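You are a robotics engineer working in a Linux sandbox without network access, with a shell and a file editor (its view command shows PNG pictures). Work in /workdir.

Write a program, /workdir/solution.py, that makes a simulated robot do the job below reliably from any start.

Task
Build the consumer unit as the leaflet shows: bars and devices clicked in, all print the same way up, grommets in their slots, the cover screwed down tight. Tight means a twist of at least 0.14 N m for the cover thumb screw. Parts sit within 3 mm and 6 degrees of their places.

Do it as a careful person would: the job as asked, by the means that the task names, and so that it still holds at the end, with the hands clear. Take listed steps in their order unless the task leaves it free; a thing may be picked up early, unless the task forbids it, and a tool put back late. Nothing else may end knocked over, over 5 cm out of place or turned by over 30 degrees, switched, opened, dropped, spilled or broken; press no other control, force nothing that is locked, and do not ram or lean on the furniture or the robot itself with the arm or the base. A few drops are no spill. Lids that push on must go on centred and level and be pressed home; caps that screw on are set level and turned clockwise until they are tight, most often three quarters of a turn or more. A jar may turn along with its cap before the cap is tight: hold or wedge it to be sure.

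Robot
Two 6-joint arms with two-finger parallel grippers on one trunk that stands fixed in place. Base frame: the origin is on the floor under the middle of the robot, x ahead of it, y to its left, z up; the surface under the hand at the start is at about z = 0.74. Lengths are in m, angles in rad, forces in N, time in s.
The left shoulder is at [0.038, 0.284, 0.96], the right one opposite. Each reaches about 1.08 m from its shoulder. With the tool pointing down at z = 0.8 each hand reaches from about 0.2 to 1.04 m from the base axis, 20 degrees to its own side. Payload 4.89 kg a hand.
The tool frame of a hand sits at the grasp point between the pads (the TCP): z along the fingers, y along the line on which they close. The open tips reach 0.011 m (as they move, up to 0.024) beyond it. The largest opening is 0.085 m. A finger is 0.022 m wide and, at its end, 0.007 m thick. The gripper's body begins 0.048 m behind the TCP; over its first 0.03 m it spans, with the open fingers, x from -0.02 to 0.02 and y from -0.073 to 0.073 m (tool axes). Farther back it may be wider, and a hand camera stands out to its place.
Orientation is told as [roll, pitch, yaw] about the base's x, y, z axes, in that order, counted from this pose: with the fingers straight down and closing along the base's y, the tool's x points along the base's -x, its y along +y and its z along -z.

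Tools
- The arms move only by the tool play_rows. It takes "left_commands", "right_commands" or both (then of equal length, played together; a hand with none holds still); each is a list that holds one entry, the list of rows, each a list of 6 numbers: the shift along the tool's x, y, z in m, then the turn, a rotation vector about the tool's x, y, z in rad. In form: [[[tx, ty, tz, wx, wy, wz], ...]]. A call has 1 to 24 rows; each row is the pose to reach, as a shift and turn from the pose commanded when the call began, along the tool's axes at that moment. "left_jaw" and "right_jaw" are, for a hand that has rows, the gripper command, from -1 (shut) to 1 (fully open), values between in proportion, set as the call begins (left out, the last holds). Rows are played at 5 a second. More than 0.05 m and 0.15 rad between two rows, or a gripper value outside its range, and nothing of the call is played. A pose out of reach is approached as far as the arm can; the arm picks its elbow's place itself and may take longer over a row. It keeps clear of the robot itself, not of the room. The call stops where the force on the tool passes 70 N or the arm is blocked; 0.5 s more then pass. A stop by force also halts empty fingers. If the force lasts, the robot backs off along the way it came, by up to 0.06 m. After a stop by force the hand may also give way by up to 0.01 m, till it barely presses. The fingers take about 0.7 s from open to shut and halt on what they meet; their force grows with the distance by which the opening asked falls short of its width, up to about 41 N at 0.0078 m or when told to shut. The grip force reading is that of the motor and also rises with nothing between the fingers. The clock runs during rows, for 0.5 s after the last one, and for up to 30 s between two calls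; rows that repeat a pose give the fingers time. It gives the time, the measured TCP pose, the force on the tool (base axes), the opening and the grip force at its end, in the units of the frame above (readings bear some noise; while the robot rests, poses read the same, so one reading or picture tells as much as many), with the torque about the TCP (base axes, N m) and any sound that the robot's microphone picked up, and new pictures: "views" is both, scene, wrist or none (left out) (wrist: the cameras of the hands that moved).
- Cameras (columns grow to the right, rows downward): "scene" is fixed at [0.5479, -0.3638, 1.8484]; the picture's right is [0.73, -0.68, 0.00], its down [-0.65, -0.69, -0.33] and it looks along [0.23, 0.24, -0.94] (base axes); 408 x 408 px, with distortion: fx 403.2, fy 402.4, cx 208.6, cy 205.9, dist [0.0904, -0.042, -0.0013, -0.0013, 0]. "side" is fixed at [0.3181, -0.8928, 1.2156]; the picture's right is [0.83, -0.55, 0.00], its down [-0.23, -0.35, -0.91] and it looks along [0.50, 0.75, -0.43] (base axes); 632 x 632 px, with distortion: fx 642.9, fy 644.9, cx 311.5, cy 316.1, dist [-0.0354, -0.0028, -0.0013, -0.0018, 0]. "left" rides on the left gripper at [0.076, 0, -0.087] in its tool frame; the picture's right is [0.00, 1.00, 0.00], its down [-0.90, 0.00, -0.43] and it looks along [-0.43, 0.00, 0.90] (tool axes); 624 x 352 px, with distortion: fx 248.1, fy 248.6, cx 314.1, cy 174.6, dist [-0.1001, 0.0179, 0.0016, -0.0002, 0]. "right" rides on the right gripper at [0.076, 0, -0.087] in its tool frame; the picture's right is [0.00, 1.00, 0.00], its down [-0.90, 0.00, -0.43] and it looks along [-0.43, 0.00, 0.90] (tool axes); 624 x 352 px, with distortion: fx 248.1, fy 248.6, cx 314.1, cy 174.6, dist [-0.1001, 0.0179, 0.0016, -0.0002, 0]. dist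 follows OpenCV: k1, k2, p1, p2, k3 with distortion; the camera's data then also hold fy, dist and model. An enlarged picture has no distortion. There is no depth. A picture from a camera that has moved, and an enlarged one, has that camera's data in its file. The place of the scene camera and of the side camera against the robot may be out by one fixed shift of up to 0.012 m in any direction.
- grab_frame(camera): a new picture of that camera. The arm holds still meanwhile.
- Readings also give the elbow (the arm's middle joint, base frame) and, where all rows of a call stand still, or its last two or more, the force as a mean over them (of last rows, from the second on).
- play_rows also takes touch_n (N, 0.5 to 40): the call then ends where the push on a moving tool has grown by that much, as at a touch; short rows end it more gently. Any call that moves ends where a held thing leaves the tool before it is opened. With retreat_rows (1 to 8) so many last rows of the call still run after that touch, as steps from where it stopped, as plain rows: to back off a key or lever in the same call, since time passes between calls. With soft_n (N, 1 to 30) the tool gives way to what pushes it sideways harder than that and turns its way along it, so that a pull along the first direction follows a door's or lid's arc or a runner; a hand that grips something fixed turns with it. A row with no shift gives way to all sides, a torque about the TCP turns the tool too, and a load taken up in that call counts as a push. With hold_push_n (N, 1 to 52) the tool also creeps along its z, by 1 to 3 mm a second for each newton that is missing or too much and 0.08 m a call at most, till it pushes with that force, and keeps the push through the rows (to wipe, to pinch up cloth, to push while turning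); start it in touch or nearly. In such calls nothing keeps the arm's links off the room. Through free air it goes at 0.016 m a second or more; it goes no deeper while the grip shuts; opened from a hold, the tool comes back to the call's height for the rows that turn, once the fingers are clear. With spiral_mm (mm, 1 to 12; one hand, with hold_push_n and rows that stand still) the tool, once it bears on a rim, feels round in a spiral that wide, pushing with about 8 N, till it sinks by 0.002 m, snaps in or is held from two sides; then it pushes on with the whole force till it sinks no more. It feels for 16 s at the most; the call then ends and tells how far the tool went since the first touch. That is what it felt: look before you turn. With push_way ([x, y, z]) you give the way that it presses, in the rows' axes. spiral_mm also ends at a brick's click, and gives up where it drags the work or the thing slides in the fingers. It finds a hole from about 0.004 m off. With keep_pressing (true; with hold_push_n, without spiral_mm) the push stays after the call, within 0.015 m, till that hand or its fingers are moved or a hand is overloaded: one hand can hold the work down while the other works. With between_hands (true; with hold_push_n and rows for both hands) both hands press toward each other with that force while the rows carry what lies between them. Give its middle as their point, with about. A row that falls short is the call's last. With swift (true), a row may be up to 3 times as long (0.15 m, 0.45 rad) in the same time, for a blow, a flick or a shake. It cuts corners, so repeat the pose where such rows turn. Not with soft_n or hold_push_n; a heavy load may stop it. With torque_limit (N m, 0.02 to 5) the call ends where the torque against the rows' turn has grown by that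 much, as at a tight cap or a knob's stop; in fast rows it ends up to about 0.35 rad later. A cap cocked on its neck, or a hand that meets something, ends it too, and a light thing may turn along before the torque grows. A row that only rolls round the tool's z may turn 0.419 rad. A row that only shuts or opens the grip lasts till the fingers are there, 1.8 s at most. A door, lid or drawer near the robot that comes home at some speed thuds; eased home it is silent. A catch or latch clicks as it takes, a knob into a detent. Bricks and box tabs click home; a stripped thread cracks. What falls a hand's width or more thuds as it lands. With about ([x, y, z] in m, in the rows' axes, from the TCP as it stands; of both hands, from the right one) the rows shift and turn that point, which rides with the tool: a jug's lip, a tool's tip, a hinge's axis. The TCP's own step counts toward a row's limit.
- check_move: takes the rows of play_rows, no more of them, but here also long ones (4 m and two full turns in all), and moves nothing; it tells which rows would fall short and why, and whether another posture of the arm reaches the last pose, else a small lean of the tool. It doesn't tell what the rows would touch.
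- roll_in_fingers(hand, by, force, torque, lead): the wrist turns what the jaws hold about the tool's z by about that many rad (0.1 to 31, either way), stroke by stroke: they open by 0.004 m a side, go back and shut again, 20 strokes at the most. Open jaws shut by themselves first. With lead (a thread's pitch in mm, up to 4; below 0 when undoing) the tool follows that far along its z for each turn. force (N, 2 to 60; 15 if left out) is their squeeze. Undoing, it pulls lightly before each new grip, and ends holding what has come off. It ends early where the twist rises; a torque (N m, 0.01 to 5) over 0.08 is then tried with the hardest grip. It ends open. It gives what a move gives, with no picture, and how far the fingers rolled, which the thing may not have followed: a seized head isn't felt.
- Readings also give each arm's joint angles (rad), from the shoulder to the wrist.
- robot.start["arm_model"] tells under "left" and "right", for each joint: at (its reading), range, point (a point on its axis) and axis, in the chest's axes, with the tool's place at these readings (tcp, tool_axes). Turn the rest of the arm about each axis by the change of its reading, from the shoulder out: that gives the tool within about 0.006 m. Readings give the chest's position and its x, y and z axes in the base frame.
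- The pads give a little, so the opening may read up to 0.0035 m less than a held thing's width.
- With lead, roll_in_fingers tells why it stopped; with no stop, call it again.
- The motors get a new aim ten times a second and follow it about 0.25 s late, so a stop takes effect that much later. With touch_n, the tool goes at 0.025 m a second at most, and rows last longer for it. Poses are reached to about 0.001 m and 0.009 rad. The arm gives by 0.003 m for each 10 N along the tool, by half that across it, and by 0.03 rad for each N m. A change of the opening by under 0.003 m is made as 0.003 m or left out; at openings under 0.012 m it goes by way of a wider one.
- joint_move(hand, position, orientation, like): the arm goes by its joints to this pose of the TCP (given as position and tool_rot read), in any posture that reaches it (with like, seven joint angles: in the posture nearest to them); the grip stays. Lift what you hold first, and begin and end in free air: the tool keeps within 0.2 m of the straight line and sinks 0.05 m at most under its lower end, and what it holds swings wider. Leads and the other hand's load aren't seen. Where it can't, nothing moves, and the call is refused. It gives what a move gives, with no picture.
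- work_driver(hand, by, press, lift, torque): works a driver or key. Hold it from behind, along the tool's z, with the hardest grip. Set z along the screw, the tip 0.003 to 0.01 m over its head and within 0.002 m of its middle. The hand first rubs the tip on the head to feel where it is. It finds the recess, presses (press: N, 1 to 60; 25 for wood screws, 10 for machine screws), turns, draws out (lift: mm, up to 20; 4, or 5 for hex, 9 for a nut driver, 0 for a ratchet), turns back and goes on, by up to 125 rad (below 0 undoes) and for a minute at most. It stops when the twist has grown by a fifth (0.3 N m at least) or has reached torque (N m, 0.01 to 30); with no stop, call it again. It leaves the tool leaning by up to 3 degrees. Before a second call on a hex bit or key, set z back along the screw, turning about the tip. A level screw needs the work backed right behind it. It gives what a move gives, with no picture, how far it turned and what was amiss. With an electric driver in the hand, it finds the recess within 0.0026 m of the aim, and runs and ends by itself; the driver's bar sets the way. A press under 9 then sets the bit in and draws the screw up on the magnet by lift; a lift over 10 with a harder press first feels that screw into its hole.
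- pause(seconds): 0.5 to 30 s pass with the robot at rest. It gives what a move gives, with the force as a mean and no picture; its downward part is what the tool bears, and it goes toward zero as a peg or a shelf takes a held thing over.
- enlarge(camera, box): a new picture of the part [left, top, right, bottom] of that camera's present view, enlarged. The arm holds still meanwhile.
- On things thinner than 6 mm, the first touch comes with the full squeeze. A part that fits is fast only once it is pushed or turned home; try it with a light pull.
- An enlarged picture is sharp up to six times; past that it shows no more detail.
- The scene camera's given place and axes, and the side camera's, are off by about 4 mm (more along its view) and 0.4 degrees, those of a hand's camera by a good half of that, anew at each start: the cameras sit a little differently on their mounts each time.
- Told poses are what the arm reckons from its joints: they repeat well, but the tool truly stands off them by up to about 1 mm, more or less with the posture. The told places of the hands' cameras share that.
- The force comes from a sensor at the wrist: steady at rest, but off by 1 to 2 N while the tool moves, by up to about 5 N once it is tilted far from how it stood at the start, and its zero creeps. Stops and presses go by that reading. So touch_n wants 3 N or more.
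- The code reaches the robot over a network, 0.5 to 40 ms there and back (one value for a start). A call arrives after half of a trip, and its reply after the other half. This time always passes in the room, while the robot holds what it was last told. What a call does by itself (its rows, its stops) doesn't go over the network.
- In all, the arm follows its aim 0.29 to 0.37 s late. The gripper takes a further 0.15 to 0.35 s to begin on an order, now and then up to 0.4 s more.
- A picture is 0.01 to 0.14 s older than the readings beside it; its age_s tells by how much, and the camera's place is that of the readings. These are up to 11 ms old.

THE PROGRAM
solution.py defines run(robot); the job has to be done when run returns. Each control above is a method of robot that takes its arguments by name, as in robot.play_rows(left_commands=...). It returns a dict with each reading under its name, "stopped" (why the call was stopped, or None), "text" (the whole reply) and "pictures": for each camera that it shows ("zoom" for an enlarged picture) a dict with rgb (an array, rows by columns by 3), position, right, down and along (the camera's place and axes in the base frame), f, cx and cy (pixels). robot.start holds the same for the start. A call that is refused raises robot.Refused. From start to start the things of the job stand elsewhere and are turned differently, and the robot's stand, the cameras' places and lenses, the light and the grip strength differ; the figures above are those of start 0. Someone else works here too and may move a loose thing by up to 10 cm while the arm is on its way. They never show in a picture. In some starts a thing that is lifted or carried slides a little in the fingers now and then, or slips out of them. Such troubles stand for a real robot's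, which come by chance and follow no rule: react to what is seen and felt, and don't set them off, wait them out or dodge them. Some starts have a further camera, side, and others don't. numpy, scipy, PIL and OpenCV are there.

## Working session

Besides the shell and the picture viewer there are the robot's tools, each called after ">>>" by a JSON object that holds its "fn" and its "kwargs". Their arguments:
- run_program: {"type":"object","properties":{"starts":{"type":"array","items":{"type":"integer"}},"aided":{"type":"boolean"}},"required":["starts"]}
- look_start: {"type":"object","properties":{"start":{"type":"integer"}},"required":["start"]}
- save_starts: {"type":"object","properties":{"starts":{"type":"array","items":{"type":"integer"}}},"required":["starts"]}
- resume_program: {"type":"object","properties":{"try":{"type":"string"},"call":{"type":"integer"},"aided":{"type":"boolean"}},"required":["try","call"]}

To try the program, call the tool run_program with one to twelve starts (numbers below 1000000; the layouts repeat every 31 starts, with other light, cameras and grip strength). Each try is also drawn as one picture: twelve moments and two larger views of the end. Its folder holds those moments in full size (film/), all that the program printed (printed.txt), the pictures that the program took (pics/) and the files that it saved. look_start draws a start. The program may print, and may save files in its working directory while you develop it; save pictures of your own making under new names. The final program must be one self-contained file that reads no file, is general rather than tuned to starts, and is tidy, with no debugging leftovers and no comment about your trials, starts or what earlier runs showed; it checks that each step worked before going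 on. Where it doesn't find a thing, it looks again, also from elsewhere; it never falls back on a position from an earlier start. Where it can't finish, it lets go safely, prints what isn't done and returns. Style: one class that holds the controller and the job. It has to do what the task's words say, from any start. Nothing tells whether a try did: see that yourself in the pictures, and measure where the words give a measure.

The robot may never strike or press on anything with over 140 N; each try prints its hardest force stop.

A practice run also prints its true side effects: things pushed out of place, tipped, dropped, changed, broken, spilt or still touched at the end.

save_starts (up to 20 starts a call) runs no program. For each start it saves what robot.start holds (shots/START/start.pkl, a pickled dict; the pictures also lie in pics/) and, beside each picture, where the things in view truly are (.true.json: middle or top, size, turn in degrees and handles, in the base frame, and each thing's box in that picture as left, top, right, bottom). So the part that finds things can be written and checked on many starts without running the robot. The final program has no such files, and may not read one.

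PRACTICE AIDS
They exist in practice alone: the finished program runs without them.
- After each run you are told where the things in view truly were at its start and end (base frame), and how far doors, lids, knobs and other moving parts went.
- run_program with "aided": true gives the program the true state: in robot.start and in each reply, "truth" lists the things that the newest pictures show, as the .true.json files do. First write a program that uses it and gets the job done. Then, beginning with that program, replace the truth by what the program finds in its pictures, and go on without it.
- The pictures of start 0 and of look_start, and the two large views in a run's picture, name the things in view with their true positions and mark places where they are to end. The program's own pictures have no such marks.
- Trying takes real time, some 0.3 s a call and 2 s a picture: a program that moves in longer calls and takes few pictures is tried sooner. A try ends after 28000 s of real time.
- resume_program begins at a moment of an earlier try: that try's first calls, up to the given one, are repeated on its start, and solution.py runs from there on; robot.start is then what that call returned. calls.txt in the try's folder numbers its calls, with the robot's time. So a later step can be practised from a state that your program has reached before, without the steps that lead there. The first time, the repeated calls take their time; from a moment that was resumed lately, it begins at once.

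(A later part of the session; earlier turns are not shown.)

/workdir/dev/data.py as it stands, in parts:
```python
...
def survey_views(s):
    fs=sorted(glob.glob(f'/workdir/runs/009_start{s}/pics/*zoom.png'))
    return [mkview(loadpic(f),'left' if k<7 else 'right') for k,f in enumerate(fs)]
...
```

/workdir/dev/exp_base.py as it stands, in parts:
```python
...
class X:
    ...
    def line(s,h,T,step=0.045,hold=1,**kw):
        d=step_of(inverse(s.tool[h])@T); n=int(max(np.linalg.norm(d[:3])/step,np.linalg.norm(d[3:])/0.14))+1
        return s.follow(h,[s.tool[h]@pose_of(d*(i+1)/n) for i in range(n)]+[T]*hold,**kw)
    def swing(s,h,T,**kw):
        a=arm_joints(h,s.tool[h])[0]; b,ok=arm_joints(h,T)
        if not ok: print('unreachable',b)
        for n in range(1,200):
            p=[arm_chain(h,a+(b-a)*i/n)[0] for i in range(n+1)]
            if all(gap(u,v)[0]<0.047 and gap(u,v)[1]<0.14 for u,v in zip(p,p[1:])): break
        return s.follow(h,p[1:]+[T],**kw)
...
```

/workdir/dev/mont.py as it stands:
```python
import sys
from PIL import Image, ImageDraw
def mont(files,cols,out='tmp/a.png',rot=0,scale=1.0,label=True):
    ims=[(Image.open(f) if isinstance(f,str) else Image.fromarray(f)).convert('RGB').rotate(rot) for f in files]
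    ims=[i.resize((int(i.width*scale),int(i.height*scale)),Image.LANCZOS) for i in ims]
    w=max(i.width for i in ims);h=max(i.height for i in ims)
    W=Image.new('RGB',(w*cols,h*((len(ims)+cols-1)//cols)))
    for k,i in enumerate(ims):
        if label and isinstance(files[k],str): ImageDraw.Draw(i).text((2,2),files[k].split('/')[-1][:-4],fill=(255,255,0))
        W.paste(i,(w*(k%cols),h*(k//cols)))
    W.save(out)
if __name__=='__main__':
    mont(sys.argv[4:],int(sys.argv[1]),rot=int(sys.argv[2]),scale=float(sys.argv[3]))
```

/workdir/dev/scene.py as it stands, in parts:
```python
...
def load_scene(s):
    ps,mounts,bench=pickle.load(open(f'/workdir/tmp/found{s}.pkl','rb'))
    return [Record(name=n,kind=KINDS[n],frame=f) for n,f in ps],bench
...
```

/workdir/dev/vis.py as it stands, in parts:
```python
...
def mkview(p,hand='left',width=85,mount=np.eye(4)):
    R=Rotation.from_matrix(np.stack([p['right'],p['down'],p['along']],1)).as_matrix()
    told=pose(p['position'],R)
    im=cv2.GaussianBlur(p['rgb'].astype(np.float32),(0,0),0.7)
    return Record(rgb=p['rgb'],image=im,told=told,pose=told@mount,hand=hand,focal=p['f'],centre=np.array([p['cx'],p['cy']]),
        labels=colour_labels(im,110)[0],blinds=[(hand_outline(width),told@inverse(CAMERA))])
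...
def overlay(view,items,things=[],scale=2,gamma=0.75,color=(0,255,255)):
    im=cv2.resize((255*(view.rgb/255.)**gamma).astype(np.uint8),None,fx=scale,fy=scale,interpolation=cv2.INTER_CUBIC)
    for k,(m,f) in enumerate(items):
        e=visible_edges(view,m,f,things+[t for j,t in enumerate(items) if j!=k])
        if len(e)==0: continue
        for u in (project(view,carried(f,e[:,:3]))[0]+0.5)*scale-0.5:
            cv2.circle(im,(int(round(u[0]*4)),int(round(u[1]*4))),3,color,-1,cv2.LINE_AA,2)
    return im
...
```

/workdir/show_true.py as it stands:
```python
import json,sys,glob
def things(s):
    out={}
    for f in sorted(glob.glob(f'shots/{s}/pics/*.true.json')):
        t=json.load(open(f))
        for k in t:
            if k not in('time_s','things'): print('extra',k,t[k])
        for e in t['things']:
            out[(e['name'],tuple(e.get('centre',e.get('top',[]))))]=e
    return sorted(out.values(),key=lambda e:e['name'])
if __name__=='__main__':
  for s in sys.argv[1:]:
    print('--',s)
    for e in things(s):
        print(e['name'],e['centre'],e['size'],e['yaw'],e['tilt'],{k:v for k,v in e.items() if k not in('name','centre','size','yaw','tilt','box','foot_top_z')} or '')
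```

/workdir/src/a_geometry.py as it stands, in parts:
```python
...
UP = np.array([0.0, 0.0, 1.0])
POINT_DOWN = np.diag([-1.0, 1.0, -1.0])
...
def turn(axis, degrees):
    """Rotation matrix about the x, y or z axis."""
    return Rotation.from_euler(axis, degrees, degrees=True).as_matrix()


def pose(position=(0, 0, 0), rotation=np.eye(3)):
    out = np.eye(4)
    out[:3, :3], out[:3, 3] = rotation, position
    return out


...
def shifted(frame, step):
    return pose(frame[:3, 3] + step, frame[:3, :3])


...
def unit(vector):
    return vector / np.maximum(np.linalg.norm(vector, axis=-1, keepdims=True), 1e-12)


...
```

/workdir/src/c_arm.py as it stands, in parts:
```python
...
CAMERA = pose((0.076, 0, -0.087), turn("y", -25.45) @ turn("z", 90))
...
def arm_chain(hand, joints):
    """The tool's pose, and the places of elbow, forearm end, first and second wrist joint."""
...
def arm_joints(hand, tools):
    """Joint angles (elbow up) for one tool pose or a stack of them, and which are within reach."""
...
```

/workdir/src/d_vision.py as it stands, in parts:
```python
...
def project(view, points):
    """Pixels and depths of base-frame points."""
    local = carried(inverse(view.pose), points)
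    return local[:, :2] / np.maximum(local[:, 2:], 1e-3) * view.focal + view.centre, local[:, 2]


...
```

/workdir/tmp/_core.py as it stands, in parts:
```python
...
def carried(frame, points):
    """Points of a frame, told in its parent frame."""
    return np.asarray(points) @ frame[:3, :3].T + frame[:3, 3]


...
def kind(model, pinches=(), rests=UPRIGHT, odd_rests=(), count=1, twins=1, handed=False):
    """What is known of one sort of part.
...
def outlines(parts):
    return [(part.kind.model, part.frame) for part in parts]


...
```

View /workdir/tmp/a.png

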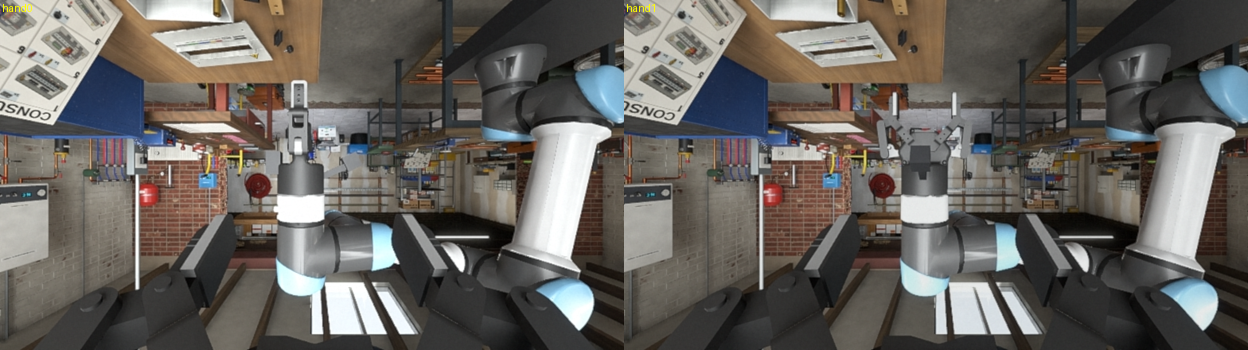

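```bash
cd /workdir && cat > dev/exp.py <<'EOF'
def run(robot):
    x=X(robot); h='left'
    for roll,tilts in((0,(45,60,75,85)),(180,(75,85))):
      for t in tilts:
        R=turn('z',-70)@turn('y',-t)@POINT_DOWN@turn('z',roll)
        T=pose([0.635,0.52,0.86],R); x.swing(h,T)
        cam=(T@CAMERA)[2,3]-T[2,3]
        low=min(cam-0.04,0.242*np.cos(np.radians(t))-0.075,-0.04)
        x.line(h,shifted(T,UP*(0.74-low-0.86)))
        r=x.line(h,pose([0.635,0.52,0.74],R),step=0.003,touch_n=4)
        print(roll,t,'tcp z',round((x.tool[h][2,3]-0.74)*1000,1),'cam',(((x.tool[h]@CAMERA)[:3,3]-[0,0,0.74])*1000).round(1),((arm_chain(h,arm_joints(h,x.tool[h])[0])[1][2:]-[0,0,.74])*1000).round().ravel(),r[h+'_wrist_force'],r[h+'_torque'],(r['stopped'] or '')[30:90])
        x.line(h,T)
    x.swing('left',pose([0.62,0.1,1.0],turn('z',0)@POINT_DOWN))
    for k,(e,tg) in enumerate((((0.64,-0.2,1.09),(0.64,0.1,1.09)),)):
        ray=unit(np.array(tg)-e); V=[]
        for roll in range(0,360,15):
            R=Rotation.align_vectors([ray],[-UP])[0].as_matrix()@turn('z',roll)@POINT_DOWN@turn('y',15); V.append(pose(e-R@CAMERA[:3,3],R))
        V=np.array(V); q,ok=arm_joints('right',V); c=np.where(ok,np.abs(q-arm_joints('right',x.tool['right'])[0]).sum(1),99)
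        x.swing('right',V[c.argmin()])
        for j,yaw in enumerate((180,90)):
            x.swing('left',pose([0.62,0.1,1.0],turn('z',yaw if j else 170)@POINT_DOWN))
            v=Record(pose=x.tool['right']@CAMERA,focal=248.,centre=np.array([314.,175]))
            u=project(v,np.array([[0.62,0.1,1.07]]))[0][0]
            p=robot.enlarge(camera='right',box=[int(u[0]-160),max(0,int(u[1]-90)),int(u[0]+160),int(u[1]+90)])['pictures']['zoom']; pickle.dump((p,x.tool['left']),open(f'hand{j}.pkl','wb')); Image.fromarray(p['rgb']).save(f'hand{j}.png')
EOF
cat src/a_geometry.py src/c_arm.py src/d_vision.py dev/exp_base.py dev/exp.py > solution.py
```

```text
(no output)
```

>>> {"fn": "run_program", "kwargs": {"starts": [3]}}

```text
start 3: the program ran to its end; ended at 66 s after 32 calls; force stops 0; side effects: none; picture: runs/011_start3/film.png
truly, at the start (base frame, m): consumer unit case middle [0.853, 0.14, 0.767], turned -93.0 degrees; cable entry grommet middle [0.694, 0.399, 0.754], turned 58.0 degrees; cable entry grommet middle [0.724, 0.25, 0.754], turned -14.0 degrees; cable entry grommet middle [0.632, 0.142, 0.754], turned 38.0 degrees; consumer unit cover middle [0.879, 0.456, 0.751], turned 10.0 degrees; main isolator middle [0.96, -0.325, 0.758], turned -7.0 degrees; residual current device middle [0.799, -0.352, 0.758], turned 152.0 degrees; red plug-on breaker middle [0.99, -0.159, 0.777], turned -110.0 degrees; yellow plug-on breaker middle [0.652, -0.208, 0.777], turned -74.0 degrees; blue plug-on breaker middle [0.798, -0.058, 0.777], turned -81.0 degrees; blue plug-on breaker middle [0.779, -0.233, 0.777], turned -99.0 degrees; green plug-on breaker middle [0.793, -0.179, 0.777], turned -83.0 degrees; green plug-on breaker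 middle [0.772, -0.127, 0.777], turned -87.0 degrees; grey way blank middle [0.94, -0.068, 0.773], turned -115.0 degrees; grey way blank middle [0.667, 0.006, 0.749], turned -167.0 degrees; blue neutral bar middle [0.624, -0.086, 0.747], turned 88.0 degrees
truly, at the end (base frame, m): consumer unit case middle [0.853, 0.14, 0.767], turned -93.0 degrees; cable entry grommet middle [0.694, 0.399, 0.754], turned 58.0 degrees; cable entry grommet middle [0.724, 0.25, 0.754], turned -14.0 degrees; cable entry grommet middle [0.632, 0.142, 0.754], turned 38.0 degrees; consumer unit cover middle [0.879, 0.456, 0.751], turned 10.0 degrees; main isolator middle [0.96, -0.325, 0.758], turned -7.0 degrees; residual current device middle [0.799, -0.352, 0.758], turned 152.0 degrees; red plug-on breaker middle [0.99, -0.159, 0.777], turned -110.0 degrees; yellow plug-on breaker middle [0.652, -0.208, 0.777], turned -74.0 degrees; blue plug-on breaker middle [0.798, -0.058, 0.777], turned -81.0 degrees; blue plug-on breaker middle [0.779, -0.233, 0.777], turned -99.0 degrees; green plug-on breaker middle [0.793, -0.179, 0.777], turned -83.0 degrees; green plug-on breaker middle [0.772, -0.127, 0.777], turned -87.0 degrees; grey way blank middle [0.94, -0.068, 0.773], turned -115.0 degrees; grey way blank middle [0.667, 0.006, 0.749], turned -167.0 degrees; blue neutral bar middle [0.624, -0.086, 0.747], turned 88.0 degrees
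0 45 tcp z 15.6 cam [595.5 628.6  23.3] [504. 620. 219. 576. 681. 187.] [-1.9, 0.0, 0.2] [-0.04, -0.22, 0.15]  the force on the tool changed by as much as was asked; the 
0 60 tcp z 33.5 cam [596.9 626.4  11.4] [506. 660. 212. 565. 717. 155.] [-3.1, -0.2, 0.4] [0.03, -0.15, 0.32]  the force on the tool changed by as much as was asked; the 
0 75 tcp z 66.7 cam [599.7 618.   16.3] [518. 701. 215. 555. 740. 130.] [-2.9, -0.2, -1.2] [-0.13, -0.1, 0.33]  the force on the tool changed by as much as was asked; the 
0 85 tcp z 87.1 cam [603.1 608.4  19.1] [540. 733. 207. 553. 747. 109.] [-3.0, -0.4, 0.0] [-0.05, -0.02, 0.39] the force on the tool changed by as much as was asked; the c
180 75 tcp z 29.6 cam [613.1 580.8 125.7] [519. 702. 178. 555. 740.  93.] [-2.6, -0.2, -0.5] [-0.09, -0.07, 0.32] the force on the tool changed by as much as was asked; the c
180 85 tcp z 45.9 cam [607.8 595.3 129.2] [539. 733. 165. 552. 746.  67.] [-3.2, -0.4, 0.0] [-0.08, -0.02, 0.41] the force on the tool changed by as much as was asked; the c
unreachable [ 0.30986354  0.37505006  1.48938125  1.86443132  1.57079633 -3.00626204]
```

```bash
cd /workdir && cat > tmp/t.py <<'EOF'
import sys; sys.path.insert(0,'dev')
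from vis import *
ims=[]
for j in (0,1):
    p,T=pickle.load(open(f'runs/011_start3/hand{j}.pkl','rb')); v=mkview(p)
    im=cv2.resize(p['rgb'],None,fx=1.5,fy=1.5,interpolation=cv2.INTER_CUBIC)
    pts=[(a,0,z) if j==0 else (0.06*0,a,z) for a in np.arange(-.1,.121,.02) for z in np.arange(-.2,.021,.02)]
    for q,u in zip(pts,project(v,carried(T,np.array(pts)))[0]*1.5): cv2.circle(im,(int(u[0]),int(u[1])),2,(0,255,0) if abs(q[2])>1e-6 and abs(q[0]+q[1])>1e-6 else (255,0,0),-1)
    u=project(v,(T@CAMERA)[None,:3,3])[0][0]*1.5; cv2.circle(im,(int(u[0]),int(u[1])),4,(255,0,255),-1)
    ims.append(im)
mont(ims,2)
EOF
python3 tmp/t.py
```

```text
(no output)
```

View /workdir/tmp/a.png

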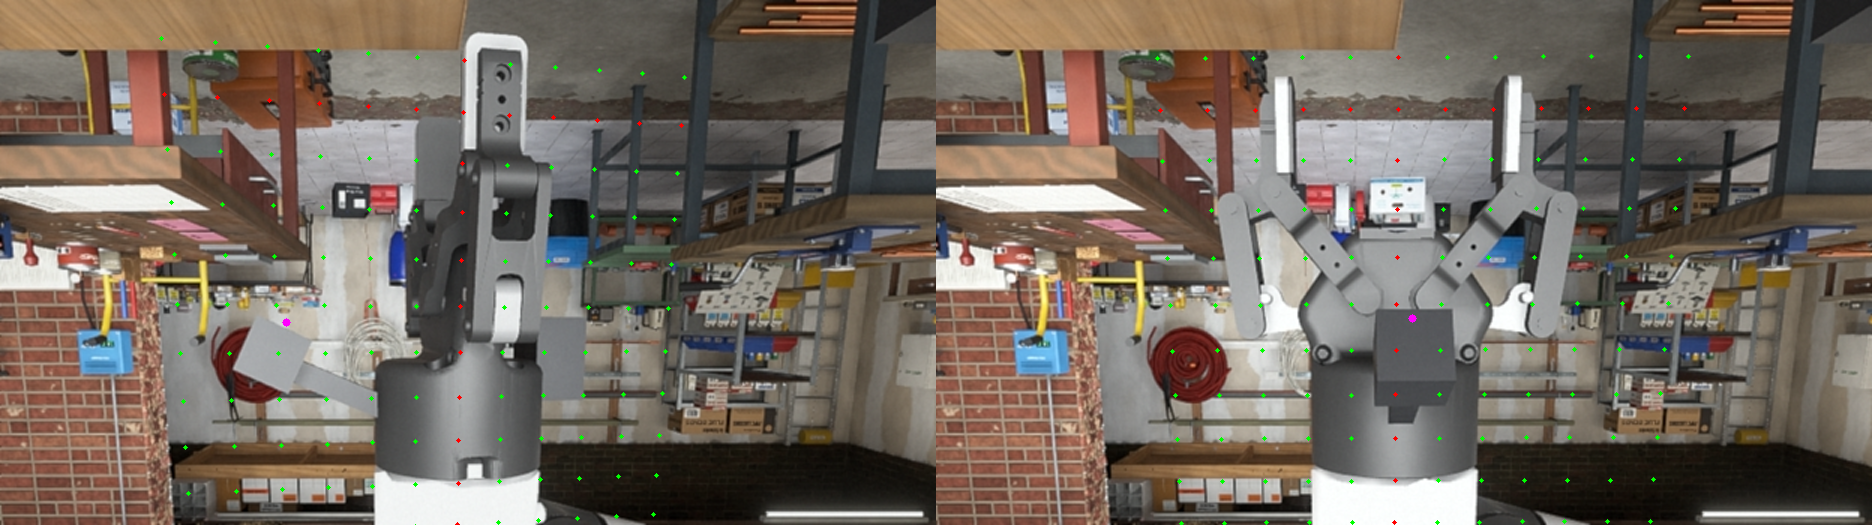

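```bash
cd /workdir && for r in 006_start0 007_start0 008_start0; do echo "== $r"; sed -n '/^def run/,$p' runs/$r/solution.py | cut -c1-230; cut -c1-170 runs/$r/printed.txt | head -42; done; head -c 1200 runs/008_start0/calls.txt
```

```text
== 006_start0
def run(robot):
    b=B(robot); h='right'
    jgo(b,'left',[0.5,0.5,1.0],R0)
    c=np.array([0.822,-0.392,0.74]); A=rz(np.radians(-84))
    G=rz(np.pi)@R0     # tool x along device +x  (camera on the device's right)
    off=np.array([0.004,0,0.048+0.022])
    jgo(b,h,c+A@off+[0,0,0.06],A@G,jaw=jaw(0.06))
    r=b.go(h,c+A@off,hold=2); rep(r,h,'down')
    r=grip(b,h,-1); rep(r,h,'grip')
    r=b.go(h,c+A@off+[0,0,0.1],hold=3); rep(r,h,'up')
    pickle.dump(b.pic(h,'held'),open('held.pkl','wb'))
    C=np.array([0.846,-0.007,0.74]); K=rz(np.radians(-90))
    T=C+K@(np.array([0.099,0,0.006])+off)
    jgo(b,h,T+[0,0,0.1],K@G)
    r=b.go(h,T+[0,0,0.014],hold=3); rep(r,h,'above')
    pickle.dump(b.pic(h,'above'),open('above.pkl','wb'))
    for k in range(22):
        r=b.go(h,T+[0,0,0.013-0.001*k],hold=2); rep(r,h,'push')
        if abs(r[h+'_wrist_force'][2])>45: break
    sync(b,h,r)
    r=grip(b,h,jaw(0.06)); rep(r,h,'open')
    b.go(h,b.p[h]+[0,0,0.1]); r=b.r.grab_frame(camera='scene'); print([t for t in r['truth'] if 'yellow' in t['name'] or 'case' in t['name']])
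    b.pic(h,'after')
    jgo(b,h,[0.5,-0.4,1.0],R0)
    h='left'
    P=C+K@np.array([-0.1335,0,0.054+0.005])
    jgo(b,h,P+[0,0,0.1],R0,jaw=jaw(0.02)); b.go(h,P); r=grip(b,h,-1); rep(r,h,'wall')
    for k in range(4):
        r=b.go(h,P+[0.0,-0.002*(k+1),0],hold=2); rep(r,h,'pull')
        if np.linalg.norm(r[h+'_wrist_force'])>30: break
    else:
        r=b.go(h,P+[0,0,0.01],hold=3,step=0.005); rep(r,h,'lift')
        r=b.go(h,P+[0.07,0,0.0],hold=3,step=0.005); rep(r,h,'shift')
    sync(b,h,r); grip(b,h,jaw(0.02)); b.go(h,b.p[h]+[0,0,0.1])
down 7.6 [0.8228, -0.3959, 0.8103] [0.0, 0.002, 1.679] F [0.8, 0.0, 0.1] T [0.0, 0.11, 0.01] w 0.0605 0.1 None [] ["right joints allow a turn about the tool's z of"]
grip 9.8 [0.8228, -0.3959, 0.8105] [0.002, 0.002, 1.679] F [1.0, 0.0, 0.3] T [-0.01, 0.13, 0.01] w 0.045 40.4 None [] ["right joints allow a turn about the tool's z of"]
up 11.7 [0.8225, -0.3962, 0.9102] [0.002, 0.002, 1.679] F [0.6, 0.1, -1.1] T [-0.03, 0.1, 0.0] w 0.045 40.3 None [] ["right joints allow a turn about the tool's z of"]
above 16.0 [0.8457, -0.1096, 0.8305] [0.002, -0.003, 1.574] F [0.1, 0.0, -0.7] T [0.0, 0.02, 0.01] w 0.045 40.2 None [] ["right joints allow a turn about the tool's z of"
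push 17.4 [0.8457, -0.1094, 0.8291] [0.002, -0.003, 1.574] F [0.5, 0.0, -1.0] T [-0.01, 0.08, 0.0] w 0.045 40.2 None [] ["right joints allow a turn about the tool's z of"
push 18.7 [0.8458, -0.1094, 0.8281] [0.002, -0.003, 1.574] F [0.7, 0.2, -0.6] T [-0.03, 0.11, 0.02] w 0.045 40.3 None [] ["right joints allow a turn about the tool's z of
push 19.9 [0.8459, -0.1094, 0.8277] [0.002, -0.003, 1.574] F [0.4, 0.2, -0.7] T [-0.02, 0.07, 0.02] w 0.045 41.0 None [] ["right joints allow a turn about the tool's z of
push 21.2 [0.8459, -0.1095, 0.826] [0.002, -0.003, 1.574] F [0.7, 0.1, -1.0] T [-0.03, 0.11, 0.01] w 0.045 40.6 None [] ["right joints allow a turn about the tool's z of"
push 22.4 [0.8458, -0.1094, 0.8255] [0.002, -0.003, 1.574] F [0.5, 0.1, -0.9] T [-0.02, 0.08, 0.01] w 0.045 40.6 None [] ["right joints allow a turn about the tool's z of
push 23.7 [0.8459, -0.1095, 0.8241] [0.002, -0.003, 1.574] F [0.8, -0.1, -0.7] T [0.0, 0.13, 0.01] w 0.045 40.6 None [] ["right joints allow a turn about the tool's z of"
push 24.9 [0.8459, -0.1094, 0.8235] [0.002, -0.003, 1.574] F [0.7, 0.1, -1.0] T [-0.02, 0.12, 0.01] w 0.045 40.4 None [] ["right joints allow a turn about the tool's z of
push 26.1 [0.846, -0.1095, 0.8219] [0.002, -0.002, 1.574] F [0.8, -0.1, -0.7] T [0.0, 0.12, 0.01] w 0.045 39.9 None [] ["right joints allow a turn about the tool's z of"]
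push 27.4 [0.846, -0.1095, 0.8216] [0.002, -0.002, 1.574] F [0.8, 0.0, -0.8] T [-0.01, 0.12, 0.01] w 0.045 40.1 None [] ["right joints allow a turn about the tool's z of"
push 28.6 [0.846, -0.1094, 0.8201] [0.004, -0.002, 1.574] F [0.8, -0.4, -0.7] T [-0.02, 0.12, 0.03] w 0.045 40.4 None [] ["right joints allow a turn about the tool's z of
push 29.9 [0.846, -0.1096, 0.8197] [0.004, -0.002, 1.574] F [0.5, -0.4, -0.3] T [-0.04, 0.1, 0.03] w 0.045 40.0 None [] ["right joints allow a turn about the tool's z of"
push 31.1 [0.8461, -0.1099, 0.8182] [0.002, -0.002, 1.576] F [0.2, -0.7, -0.9] T [-0.08, 0.01, 0.05] w 0.045 40.3 None [] ["right joints allow a turn about the tool's z o
push 32.4 [0.846, -0.11, 0.817] [0.002, -0.002, 1.574] F [0.6, -0.6, -0.7] T [0.0, 0.07, 0.03] w 0.045 40.1 None [] ["right joints allow a turn about the tool's z of"]
push 33.6 [0.846, -0.11, 0.8166] [0.002, -0.002, 1.574] F [0.4, -0.5, -0.7] T [0.02, 0.08, 0.02] w 0.045 40.6 None [] ["right joints allow a turn about the tool's z of"]
push 34.9 [0.846, -0.1099, 0.8161] [0.002, -0.002, 1.574] F [0.8, -0.6, 2.3] T [0.02, 0.06, 0.01] w 0.045 40.0 None [] ["right joints allow a turn about the tool's z of"]
push 36.1 [0.846, -0.1099, 0.8161] [0.002, -0.002, 1.574] F [-0.3, -0.2, 5.5] T [-0.04, 0.38, 0.03] w 0.045 40.5 None [] ["right joints allow a turn about the tool's z of
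off 0.0031080540535840017 time_s: 37.4
left_position: [0.5005, 0.5001, 1.0]
left_tool_rot: [0.0, 0.0, 0.0]
left_wrist_force: [0.5, -0.2, 0.4]
left_mean force: [0.45, 0.07, 0.4]
left_torque: [0.01, 0.06, -0.02]
left_width: 0.0853
left_finger_force: 0.1
left_joint angles: [-0.483, -0.091, 0.0, 2.03, 1.939, 1.571, -0.483]
left_elbow: [0.0289, 0.3961, 1.383]
right_position: [0.8462, -0.1099, 0.8161]
right_tool_rot: [0.002, -0.002, 1.574]
right_wrist_force: [2.0, -0.4, 5.8]
right_mean force: [0.17, -0.49, 6.15]
right_torque: [-0.01, 0.24, 0.03]
right_width: 0.045
right_finger_force: 40.5
right_joint angles: [0.216, 1.023, 0.0, 0.867, 1.888, 1.569, -1.358]
right_elbow: [0.4129, -0.3361, 1.1821]
right joints allow a turn about the tool's z of: [4.363, -1.571]
chest position: [-0.0002, 0.0001, 0.96]
chest axes: [[1.0, 0.0, 0.0002], [0.0, 1.0, 0.0], [-0.0002, 0.0, 1.0]]
== 007_start0
def run(robot):
    x=X(robot); h='left'
    # grommet
    P=pose([0.6791,0.4279,0.74],turn('z',-21.3)); G=grip((0,0,12),0,0,12)
    x.swing(h,up(P@G,0.06),opening=0.03); x.line(h,P@G); x.jaw(h,0); x.rep(h,'grom grip'); x.line(h,up(P@G,0.12))
    T=pose([0.62,0.0,0.98],turn('z',-90)@turn('y',-75)@POINT_DOWN); x.swing(h,T)
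    c=carried(T@inverse(G),[0,0,0.0])
    for k,(yaw,tl) in enumerate([(90,-45),(50,-35)]):
        R=turn('z',yaw)@turn('y',tl)@POINT_DOWN; V=pose((0,0,0),R); V=pose(c-(V@CAMERA)[:3,3]-R@np.array([-0.25,0,0.968])*0.19,R)
        x.swing('right',V); x.zoom('right',c,0.02,'gb%d'%k)
    x.swing('right',pose([0.55,-0.4,1.0],POINT_DOWN))
    S=CASE@pose(np.array([-60,-88.5,26])*MM,turn('z',0))@G
    x.swing(h,up(S,0.1)); x.line(h,up(S,0.033)); x.line(h,up(S,0.033)); x.rep(h,'above',S); x.zoom(h,S[:3,3]+[0,0,0.01],0.035,'gabove')
    x.line(h,up(S,-0.01),touch_n=4); x.rep(h,'touch',S)
    x.jaw(h,None); x.rep(h,'rest',S)
    for f in (10,20,30,45):
        x.follow(h,[x.tool[h]]*8,hold_push_n=f); x.rep(h,'push%d'%f,S)
    x.jaw(h,None); x.rep(h,'rest',S)
    x.jaw(h,0.03); x.line(h,up(S,0.08)); x.zoom(h,S[:3,3],0.035,'gafter'); x.truth('grommet','case')
    x.swing(h,pose([0.55,0.45,1.0],POINT_DOWN))
    # breaker
    h='right'; P=pose([0.8217,-0.3929,0.74],turn('z',-83.66)); G=grip((4,0,48),180,0,45)
    x.swing(h,up(P@G,0.06),opening=0.06); x.line(h,P@G); x.jaw(h,0); x.line(h,up(P@G,0.1))
    S=CASE@pose(np.array([81,0,5.5])*MM)@G
    x.swing(h,up(S,0.08)); x.line(h,up(S,0.015)); x.line(h,up(S,0.015)); x.rep(h,'above',S)
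    x.line(h,up(S,-0.01),touch_n=4); x.rep(h,'touch',S)
    for f in (10,15,20,25,30,40,50):
        x.follow(h,[x.tool[h]]*8,hold_push_n=f); x.rep(h,'push%d'%f,S)
    x.jaw(h,None); x.rep(h,'rest',S)
    x.line(h,up(x.tool[h],0.006),touch_n=4); x.rep(h,'pull',S)
    x.line(h,S); x.jaw(h,0.06); x.line(h,up(S,0.07)); x.truth('yellow','case')
    # bar: stand it up, regrip, seat
    P=pose([0.7107,-0.4334,0.747],turn('z',0.93)@turn('x',-90))@pose((0,0,0),turn('z',90))
    G=grip((-2,0,9.5),0,-45,56)
    if (P@G)[2,2]>0: G=grip((2,0,9.5),180,-45,56)
    print((P@G).round(3))
    x.swing(h,back(P@G,0.08),opening=0.07); x.line(h,P@G,touch_n=6); x.rep(h,'bar down',P@G); x.jaw(h,0); x.rep(h,'bar grip'); x.line(h,up(P@G,0.12)); x.zoom(h,x.tool[h][:3,3]-[0,0,0.01],0.04,'barheld')
    Q=pose([0.68,-0.40,0.74],turn('z',0))
    if (Q@G)[0,2]<0: Q=pose([0.68,-0.40,0.74],turn('z',180))
    x.swing(h,up(Q@G,0.1)); x.line(h,up(Q@G,0.008)); x.line(h,up(Q@G,-0.005),touch_n=4); x.rep(h,'bar set',Q@G); x.jaw(h,0.07); x.line(h,back(x.tool[h],0.06))
    Q=pose([0.68,-0.40,0.74]); G=grip((0,0,11),0,-15,56)
    x.swing(h,back(Q@G,0.07)); x.line(h,Q@G); x.jaw(h,0); x.rep(h,'bar grip'); x.line(h,up(Q@G,0.12))
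    S=CASE@pose(np.array([40,60,20])*MM,turn('z',90))@G
    x.swing(h,up(S,0.08)); x.line(h,up(S,0.015)); x.line(h,up(S,0.015)); x.rep(h,'above',S); x.zoom(h,S[:3,3],0.04,'barabove')
    x.line(h,up(S,-0.01),touch_n=4); x.rep(h,'touch',S)
    for f in (10,20,30,45):
        x.follow(h,[x.tool[h]]*8,hold_push_n=f,push_way=(x.tool[h][:3,:3].T@-UP).tolist()); x.rep(h,'push%d'%f,S)
    x.jaw(h,0.07); x.line(h,back(x.tool[h],0.07)); x.zoom(h,S[:3,3],0.04,'barafter'); x.truth('bar','case')
grom grip 5.1 4 [0.6791 0.4271 0.777 ] F [0.2, 0.7, 0.2] w 0.0124 None [] {}
above 23.7 25 [ 0.1 -0.3 33.9] F [-0.6, 0.5, 0.4] w 0.0124 None [] {}
touch 26.2 28 [0.2 0.4 0.5] F [0.3, 0.8, 0.9] w 0.0124 stopped in row 1 (left hand): the force on the tool changed by as much as was asked; the commanded pose now lies on
rest 27.1 29 [0.1 0.4 0.5] F [0.0, 0.8, 0.1] w 0.0124 None [] {}
push10 29.3 32 [0.4 0.3 0.5] F [-2.1, 2.2, 10.4] w 0.0124 None [] {}
push20 31.6 35 [0.8 0.1 0.5] F [-1.6, 4.2, 21.0] w 0.0124 None [] {}
push30 33.8 38 [0.8 0.1 0.5] F [-4.0, 1.9, 29.6] w 0.0124 None [] {}
push45 36.1 41 [0.8 0.1 0.3] F [-9.4, 6.3, 46.2] w 0.0124 None [] {}
rest 36.9 43 [0.8 0.1 0.3] F [-9.4, 6.1, 46.1] w 0.0124 None [] {}
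[('consumer unit case', [0.846, -0.007, 0.767], -90.0, 0), ('cable entry grommet', [0.758, 0.052, 0.78], -90.0, 0), ('cable entry grommet', [0.671, 0.288, 0.754], 132.0, 
above 56.7 61 [ 0.3  0.6 14.6] F [0.6, 0.0, -0.6] w 0.045 None [] {}
touch 58.3 63 [ 0.2 -0.1  0.4] F [-0.1, -0.1, 1.5] w 0.045 stopped in row 1 (right hand): the force on the tool changed by as much as was asked; the commanded pose now li
push10 60.6 66 [ 0.8 -0.   0.5] F [-1.4, -1.1, 9.1] w 0.045 None [] {}
push15 62.8 69 [ 0.8 -0.1  0.4] F [1.7, 0.8, 11.5] w 0.045 None [] {}
push20 65.1 72 [ 0.9 -0.1 -0. ] F [-3.8, 0.2, 19.7] w 0.045 None [] {}
push25 67.3 76 [ 1.   0.1 -0.3] F [-3.6, -0.8, 26.1] w 0.045 None [] {}
push30 69.6 79 [ 1.   0.1 -0.6] F [-3.6, -2.1, 29.1] w 0.045 None [] {}
push40 71.8 82 [ 1.1  0.1 -0.7] F [-7.3, -2.1, 39.0] w 0.045 None [] {}
push50 72.9 84 [ 1.4  0.2 -2.1] F [-4.1, -0.8, 3.6] w 0.045 stopped in row 3 (right hand): the force on the tool passed its limit at 70 N (the readings are from after the
rest 73.7 85 [ 1.5  0.2 -2. ] F [-3.3, -0.9, 3.1] w 0.045 None ['stops so far: 1, the hardest at 70 N'] {'stops so far': '1, the hardest at 70 N'}
pull 74.8 87 [ 2.3 -0.   2.5] F [0.2, -0.1, -1.3] w 0.045 None ['stops so far: 1, the hardest at 70 N'] {'stops so far': '1, the hardest at 70 N'}
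[('consumer unit case', [0.846, -0.007, 0.767], -90.0, 0), ('yellow plug-on breaker', [0.847, -0.088, 0.783], -90.0, 0)]
[[ 0.011 -1.     0.011  0.71 ]
 [-0.707 -0.016 -0.707 -0.41 ]
 [ 0.707 -0.    -0.707  0.763]
 [ 0.     0.     0.     1.   ]]
bar down 83.8 96 [-0.3 18.7 18.2] F [0.3, 1.7, 2.0] w 0.0701 stopped in row 2 (right hand): the force on the tool changed by as much as was asked; the commanded pose now 
bar grip 85.6 98 [ 0.7101 -0.3887  0.7869] F [-3.1, 4.4, 15.3] w 0.0 None ['stops so far: 1, the hardest at 70 N'] {'stops so far': '1, the hardest at 70 N'}
bar set 93.8 107 [0.4 0.  0.7] F [0.2, -0.4, 0.6] w 0.0 stopped in row 2 (right hand): the force on the tool changed by as much as was asked; the commanded pose now lies 
bar grip 101.3 113 [ 0.6747 -0.3996  0.7697] F [0.0, -0.3, -0.1] w 0.0 None ['stops so far: 1, the hardest at 70 N'] {'stops so far': '1, the hardest at 70 N'}
above 107.9 119 [-0.2 -0.4 16.1] F [0.0, 0.0, 0.1] w 0.0 None ['stops so far: 1, the hardest at 70 N'] {'stops so far': '1, the hardest at 70 N'}
touch 109.6 122 [-0.2 -0.3  3.9] F [0.4, -0.1, 0.2] w 0.0 stopped in row 1 (right hand): the force on the tool changed by as much as was asked; the commanded pose now lie
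push10 111.8 125 [-0.2 -0.3  3.9] F [-1.9, -1.2, 10.0] w 0.0 None ['stops so far: 1, the hardest at 70 N'] {'stops so far': '1, the hardest at 70 N'}
push20 114.1 128 [-0.3 -0.3  3.9] F [-4.4, -2.0, 19.7] w 0.0 None ['stops so far: 1, the hardest at 70 N'] {'stops so far': '1, the hardest at 70 N'}
push30 116.3 131 [-0.4 -0.3  3.9] F [-7.1, -3.8, 30.9] w 0.0 None ['stops so far: 1, the hardest at 70 N'] {'stops so far': '1, the hardest at 70 N'}
push45 118.6 135 [-0.4 -0.2  3.9] F [-11.3, -4.9, 44.9] w 0.0 None ['stops so far: 1, the hardest at 70 N'] {'stops so far': '1, the hardest at 70 N'}
[('consumer unit case', [0.846, -0.007, 0.767], -90.0, 0), ('blue neutral bar', [0.715, -0.419, 0.747], -178.0, 90)]
== 008_start0
def run(robot):
    x=X(robot); print('t0',time.time())
    x.swing('left',pose([0.55,0.45,1.0],POINT_DOWN))
    h='right'; P=pose([0.8217,-0.3929,0.74],turn('z',-83.66)); G=grip((4,0,48),180,0,45)
    x.swing(h,up(P@G,0.06),opening=0.06); x.line(h,P@G); x.jaw(h,0); x.line(h,up(P@G,0.1))
    S=CASE@pose(np.array([-9,0,5.5])*MM)@G
    x.swing(h,up(S,0.08)); x.line(h,up(S,0.015)); x.line(h,up(S,0.015)); x.rep(h,'above',S)
    x.line(h,up(S,-0.01),touch_n=4); x.rep(h,'touch',S)
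    for f in (10,15,20,25,30,40):
        x.follow(h,[x.tool[h]]*5,hold_push_n=f); x.rep(h,'push%d'%f,S)
    x.follow(h,[x.tool[h]]*5,hold_push_n=2); x.rep(h,'ease',S)
    x.line(h,up(x.tool[h],0.006),touch_n=4); x.rep(h,'pull',S)
    x.jaw(h,0.06); x.line(h,up(S,0.07)); x.truth('yellow','case')
    P=pose([0.7107,-0.4334,0.747],turn('z',0.93)@turn('x',-90)); c=carried(P,[0,0,0.0105]); c[2]=0.74
    P=pose(c,turn('z',90.93)); G=grip((0,0,2),0,0,56)
    x.swing(h,up(P@G,0.1),opening=0.07); x.line(h,P@G); x.jaw(h,0); x.line(h,up(P@G,0.12))
    P=pose([0.66,-0.40,0.74],turn('z',-90)); x.swing(h,up(P@G,0.12)); x.line(h,up(P@G,0.0005)); x.jaw(h,0.07); x.line(h,up(P@G,0.08))
    P=pose([0.66,-0.40+0.0105,0.747],turn('x',90))@pose((0,0,0),turn('z',90)); G=grip((2,0,9.5),0,45,56)
    print((P@G).round(3)[:3].tolist())
    x.swing(h,back(P@G,0.08),opening=0.07); x.line(h,P@G,touch_n=6); x.rep(h,'bar down',P@G); x.jaw(h,0); x.rep(h,'bar grip'); x.line(h,up(P@G,0.12)); x.zoom(h,x.tool[h][:3,3]-[0,0,0.01],0.04,'barheld')
    Q=pose([0.66,-0.42,0.74],turn('z',180))
    x.swing(h,up(Q@G,0.1)); x.line(h,up(Q@G,0.008)); x.line(h,up(Q@G,-0.005),touch_n=4); x.rep(h,'bar set',Q@G); x.jaw(h,0.07); x.line(h,back(x.tool[h],0.06))
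    Q=pose([0.66,-0.42,0.74]); G=grip((0,0,13),0,-25,56)
    x.swing(h,back(Q@G,0.07)); x.line(h,Q@G); x.jaw(h,0); x.rep(h,'bar grip'); x.line(h,up(Q@G,0.12))
    S=CASE@pose(np.array([-50,60,20])*MM,turn('z',90))@G
    x.swing(h,up(S,0.1)); x.line(h,up(S,0.015)); x.line(h,up(S,0.015)); x.rep(h,'above',S); x.zoom(h,S[:3,3],0.04,'barabove')
    x.line(h,up(S,-0.01),touch_n=4); x.rep(h,'touch',S)
    for f in (10,20,30,40):
        x.follow(h,[x.tool[h]]*5,hold_push_n=f,push_way=(x.tool[h][:3,:3].T@-UP).tolist()); x.rep(h,'push%d'%f,S)
    x.jaw(h,0.07); x.line(h,back(x.tool[h],0.07)); x.zoom(h,S[:3,3],0.04,'barafter'); x.truth('bar','case')
    x.swing(h,pose([0.55,-0.4,1.0],POINT_DOWN))
    h='left'; P=pose([0.8403,0.3027,0.74],turn('z',-105.8)); G=grip((0,0,12),0,0,53)
    x.swing(h,up(P@G,0.08),opening=0.07); x.line(h,P@G); x.jaw(h,0); x.line(h,up(P@G,0.12)); x.rep(h,'cover up')
    S=CASE@pose((0,0,0.046))@G
    x.swing(h,up(S,0.06)); x.zoom(h,S[:3,3]+[0,0,0.04],0.085,'coverheld')
    if 'side' in robot.start['pictures']:
        Image.fromarray(robot.enlarge(camera='side',box=[180,170,400,390])['pictures']['zoom']['rgb']).save('coverside.png')
    x.line(h,up(S,0.025)); x.line(h,up(S,-0.01),touch_n=5); x.rep(h,'touch',S)
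    for f in (10,20):
        x.follow(h,[x.tool[h]]*5,hold_push_n=f); x.rep(h,'push%d'%f,S)
    x.jaw(h,0.07); x.line(h,up(S,0.08)); x.truth('cover','case')
    z=turn('z',173.33-90)[:,0]; z=np.array([0.0,0,0])+unit(np.array([0.633-0.6316,0.1618-0.1465,0]))
    P=pose([0.6334,0.1619,0.75],np.stack([UP,np.cross(z,UP),z],1)); G=grip((-0.5,0,4),0,45,20)
    print((P@G).round(3)[:3].tolist())
    x.swing(h,back(P@G,0.08),opening=0.04); x.line(h,P@G,touch_n=6); x.rep(h,'screw down',P@G); x.jaw(h,0); x.rep(h,'screw grip'); x.line(h,up(P@G,0.1)); x.zoom(h,x.tool[h][:3,3],0.03,'screwheld')
    Q=pose([0.6794,0.1045+0.025,0.758],turn('z',180))
    x.swing(h,up(Q@G,0.1)); x.line(h,up(Q@G,0.02)); x.line(h,up(Q@G,-0.005),touch_n=4); x.rep(h,'screw set',Q@G); x.jaw(h,0.035); x.line(h,back(x.tool[h],0.06))
    G=grip((0,0,2),0,0,20); Q=pose(Q[:3,3])
    x.swing(h,up(Q@G,0.07)); x.zoom(h,Q[:3,3],0.03,'screwstands'); x.line(h,Q@G); x.jaw(h,0); x.rep(h,'screw grip'); x.line(h,up(Q@G,0.1)); x.zoom(h,x.tool[h][:3,3],0.03,'screwheld2')
    S=pose(carried(CASE,np.array([-112,-64,56.5])*MM))@G
    x.swing(h,up(S,0.05)); x.line(h,up(S,0.02)); x.line(h,up(S,0.02)); x.rep(h,'above',S); x.line(h,up(S,0),touch_n=4); x.rep(h,'touch',S); x.zoom(h,x.tool[h][:3,3],0.03,'screwin')
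    for k in range(3):
        r=x.read(robot.roll_in_fingers(hand=h,by=12.6,force=20,torque=0.2,lead=0.8)); x.rep(h,'roll',S)
        x.zoom(h,S[:3,3],0.03,'screwroll%d'%k)
    x.line(h,up(S,0.08)); x.zoom(h,S[:3,3],0.03,'screwz')
    print('t1',time.time())
t0 1798557976.038833
above 15.3 16 [-0.3  0.6 14.1] F [0.5, 0.2, -0.5] w 0.045  {} []
touch 16.7 18 [ 0.1 -0.8  2.4] F [0.7, 0.0, 0.7] w 0.045 stopped in row 1 (right hand): the force on the tool changed {} []
push10 18.4 20 [ 0.1 -0.4  2.3] F [-0.3, -0.8, 8.6] w 0.045  {} []
push15 20.0 23 [ 0.3 -0.4  2.2] F [-1.6, -1.3, 13.9] w 0.045  {} []
push20 21.7 25 [ 0.3 -0.9  1.1] F [-0.4, -3.1, 19.2] w 0.045  {'heard': 'snap'} ['heard: snap']
push25 23.3 28 [ 0.3 -0.9  1.1] F [-1.4, -3.8, 24.1] w 0.045  {} []
push30 25.0 30 [ 0.3 -0.9  1.1] F [-2.6, -4.1, 29.4] w 0.045  {} []
push40 26.6 33 [ 0.3 -0.9  1. ] F [-6.2, -6.0, 37.8] w 0.045  {} []
ease 28.3 36 [ 0.3 -0.9  1. ] F [1.9, -2.3, 0.7] w 0.045  {} []
pull 29.3 37 [-0.7 -0.2  1.1] F [-2.2, 0.2, -1.1] w 0.045 stopped in row 2 (right hand): the force on the tool changed {} []
[('consumer unit case', [0.845, -0.007, 0.767], -90.0, 0), ('yellow plug-on breaker', [0.845, 0.002, 0.783], -90.0, 0)]
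[[-0.0, -1.0, -0.0, 0.66], [-0.707, 0.0, 0.707, -0.413], [-0.707, 0.0, -0.707, 0.763]]
bar down 60.0 67 [-0.1  0.6  0.3] F [1.1, -1.5, -0.9] w 0.0707  {} []
bar grip 62.1 70 [ 0.6598 -0.4126  0.7634] F [1.0, -1.3, -0.8] w 0.0561  {} []
bar set 75.0 86 [ 0.7  0.  -0.5] F [0.1, -0.2, 0.3] w 0.0561 stopped in row 2 (right hand): the force on the tool changed {} []
bar grip 86.3 95 [ 0.6513 -0.4198  0.7714] F [0.1, -0.5, 0.0] w 0.0561  {} []
above 93.7 104 [ 0.2  0.1 15.8] F [0.2, -0.2, -0.7] w 0.0561  {} []
touch 95.4 107 [0.3 0.8 3.5] F [0.9, -0.1, 0.9] w 0.0561 stopped in row 1 (right hand): the force on the tool changed {} []
push10 97.1 109 [0.5 0.9 3.2] F [0.1, -0.4, 10.4] w 0.0561  {} []
push20 98.7 112 [0.4 0.4 2.3] F [-1.5, -1.3, 19.3] w 0.0561  {'heard': 'snap'} ['heard: snap']
push30 100.4 114 [0.4 0.4 2.1] F [-5.7, -3.6, 29.3] w 0.0561  {} []
push40 102.0 117 [0.9 0.9 0.3] F [-5.6, -12.1, 41.3] w 0.0561  {} []
[('consumer unit case', [0.838, -0.009, 0.767], -90.0, 0), ('blue neutral bar', [0.899, 0.042, 0.774], 90.0, 0)]
cover up 117.9 133 [0.8411 0.3032 0.8925] F [-0.2, 0.3, -2.4] w 0.0536  {} []
touch 122.9 142 [-0.1  1.  27.4] F [0.4, 0.5, 0.4] w 0.0536 stopped in row 1 (left hand): the force on the tool changed  {} []
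push10 124.5 144 [ 0.   0.8 27.2] F [-0.3, 0.8, 9.5] w 0.0536  {} []
push20 126.2 147 [ 0.   0.8 27. ] F [0.6, 0.5, 19.4] w 0.0536  {} []
[('consumer unit case', [0.838, -0.009, 0.767], -90.0, 0), ('consumer unit cover', [0.845, -0.006, 0.82], -89.0, 10)]
[[0.064, 0.996, -0.064, 0.635], [0.704, -0.091, -0.704, 0.183], [-0.707, 0.0, -0.707, 0.767]]
screw down 135.6 156 [ 2.  11.7 12.7] F [3.4, 0.1, -0.2] w 0.04 stopped in row 2 (left hand): the force on the tool changed  {} []
screw grip 137.0 158 [0.6366 0.1957 0.7782] F [3.9, 1.1, -1.8] w 0.0  {} []
screw set 145.7 168 [-0.3 -0.1  3.2] F [1.9, -0.7, 2.3] w 0.0 stopped in row 2 (left hand): the force on the tool changed  {} []
screw grip 161.8 185 [0.6795 0.1292 0.7856] F [-1.4, 0.5, 4.7] w 0.022  {} []
above 167.2 191 [-0.3 -0.7 19.9] F [-0.4, 0.3, -0.1] w 0.0  {} []
touch 168.8 193 [0.2 0.8 5.2] F [-0.8, 1.4, 1.4] w 0.0 stopped in row 2 (left hand): the force on the tool changed  {} []
roll 171.2 197 [0.1 0.9 6.1] F [0.2, 1.3, 1.1] w 0.0 the jaws are shut, and hold nothing {'fingers rolled': 0.0, 'strokes': 0} ['fingers rolled: 0.0', 'strokes: 0']
roll 173.5 201 [0.1 0.9 6.1] F [0.1, 1.3, 1.1] w 0.0 the jaws are shut, and hold nothing {'fingers rolled': 0.0, 'strokes': 0} ['fingers rolled: 0.0', 'strokes: 0']
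roll 175.8 205 [0.1 0.9 6.1] F [-0.2, 1.2, 1.4] w 0.0 the jaws are shut, and hold nothing {'fingers rolled': 0.0, 'strokes': 0} ['fingers rolled: 0.0', 'strokes: 0']
t1 1798558184.1015513
1 2.3 s play_rows
2 5.5 s play_rows
3 6.8 s play_rows
4 8.7 s play_rows
5 10.1 s play_rows
6 13.0 s play_rows
7 14.2 s play_rows
8 15.3 s play_rows
9 16.7 s play_rows
10 18.4 s play_rows
11 20.0 s play_rows
12 21.7 s play_rows
13 23.3 s play_rows
14 25.0 s play_rows
15 26.6 s play_rows
16 28.3 s play_rows
17 29.3 s play_rows
18 30.6 s play_rows
19 31.8 s play_rows
20 31.9 s grab_frame
21 35.1 s play_rows
22 36.7 s play_rows
23 38.6 s play_rows
24 40.0 s play_rows
25 45.5 s play_rows
26 47.0 s play_rows
27 48.2 s play_rows
28 49.5 s play_rows
29 55.0 s play_rows
30 56.0 s play_rows
31 60.0 s play_rows
32 62.1 s play_rows
33 63.6 s play_rows
34 63.6 s enlarge
35 69.2 s play_rows
36 72.3 s play_rows
37 73.7 s play_rows
38 75.0 s play_rows
39 76.3 s play_rows
40 77.5 s play_rows
41 83.0 s play_rows
42 84.2 s play_rows
43 86.3 s play_rows
44 87.8 s play_rows
45 91.4 s play_rows
46 92.7 s play_rows
47 93.7 s play_rows
48 93.8 s enlarge
49 95.4 s play_rows
50 97.1 s play_rows
51 98.7 s play_rows
52 100.4 s play_rows
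53 102.0 s play_rows
54 104.1 s play_rows
55 105.4 s play_rows
56 105.4 s enlarge
57 105.6 s grab_frame
58 109.5 s play_rows
59 113.2 s play_rows
60 114.4 s play_rows
61 116.5
```

```bash
cd /workdir && cat > tmp/t.py <<'EOF'
import sys; sys.path.insert(0,'dev')
from data import *
from scene import *
ims=[]
for s in (0,1,13):
    V=survey_views(s); P,b=load_scene(s)
    for i in (1,2,3): ims.append(overlay(V[i],[(p.kind.model,p.frame) for p in P if p.name=='screw'],outlines(P),scale=1))
mont(ims,3)
EOF
python3 tmp/t.py
```

```text
(no output)
```

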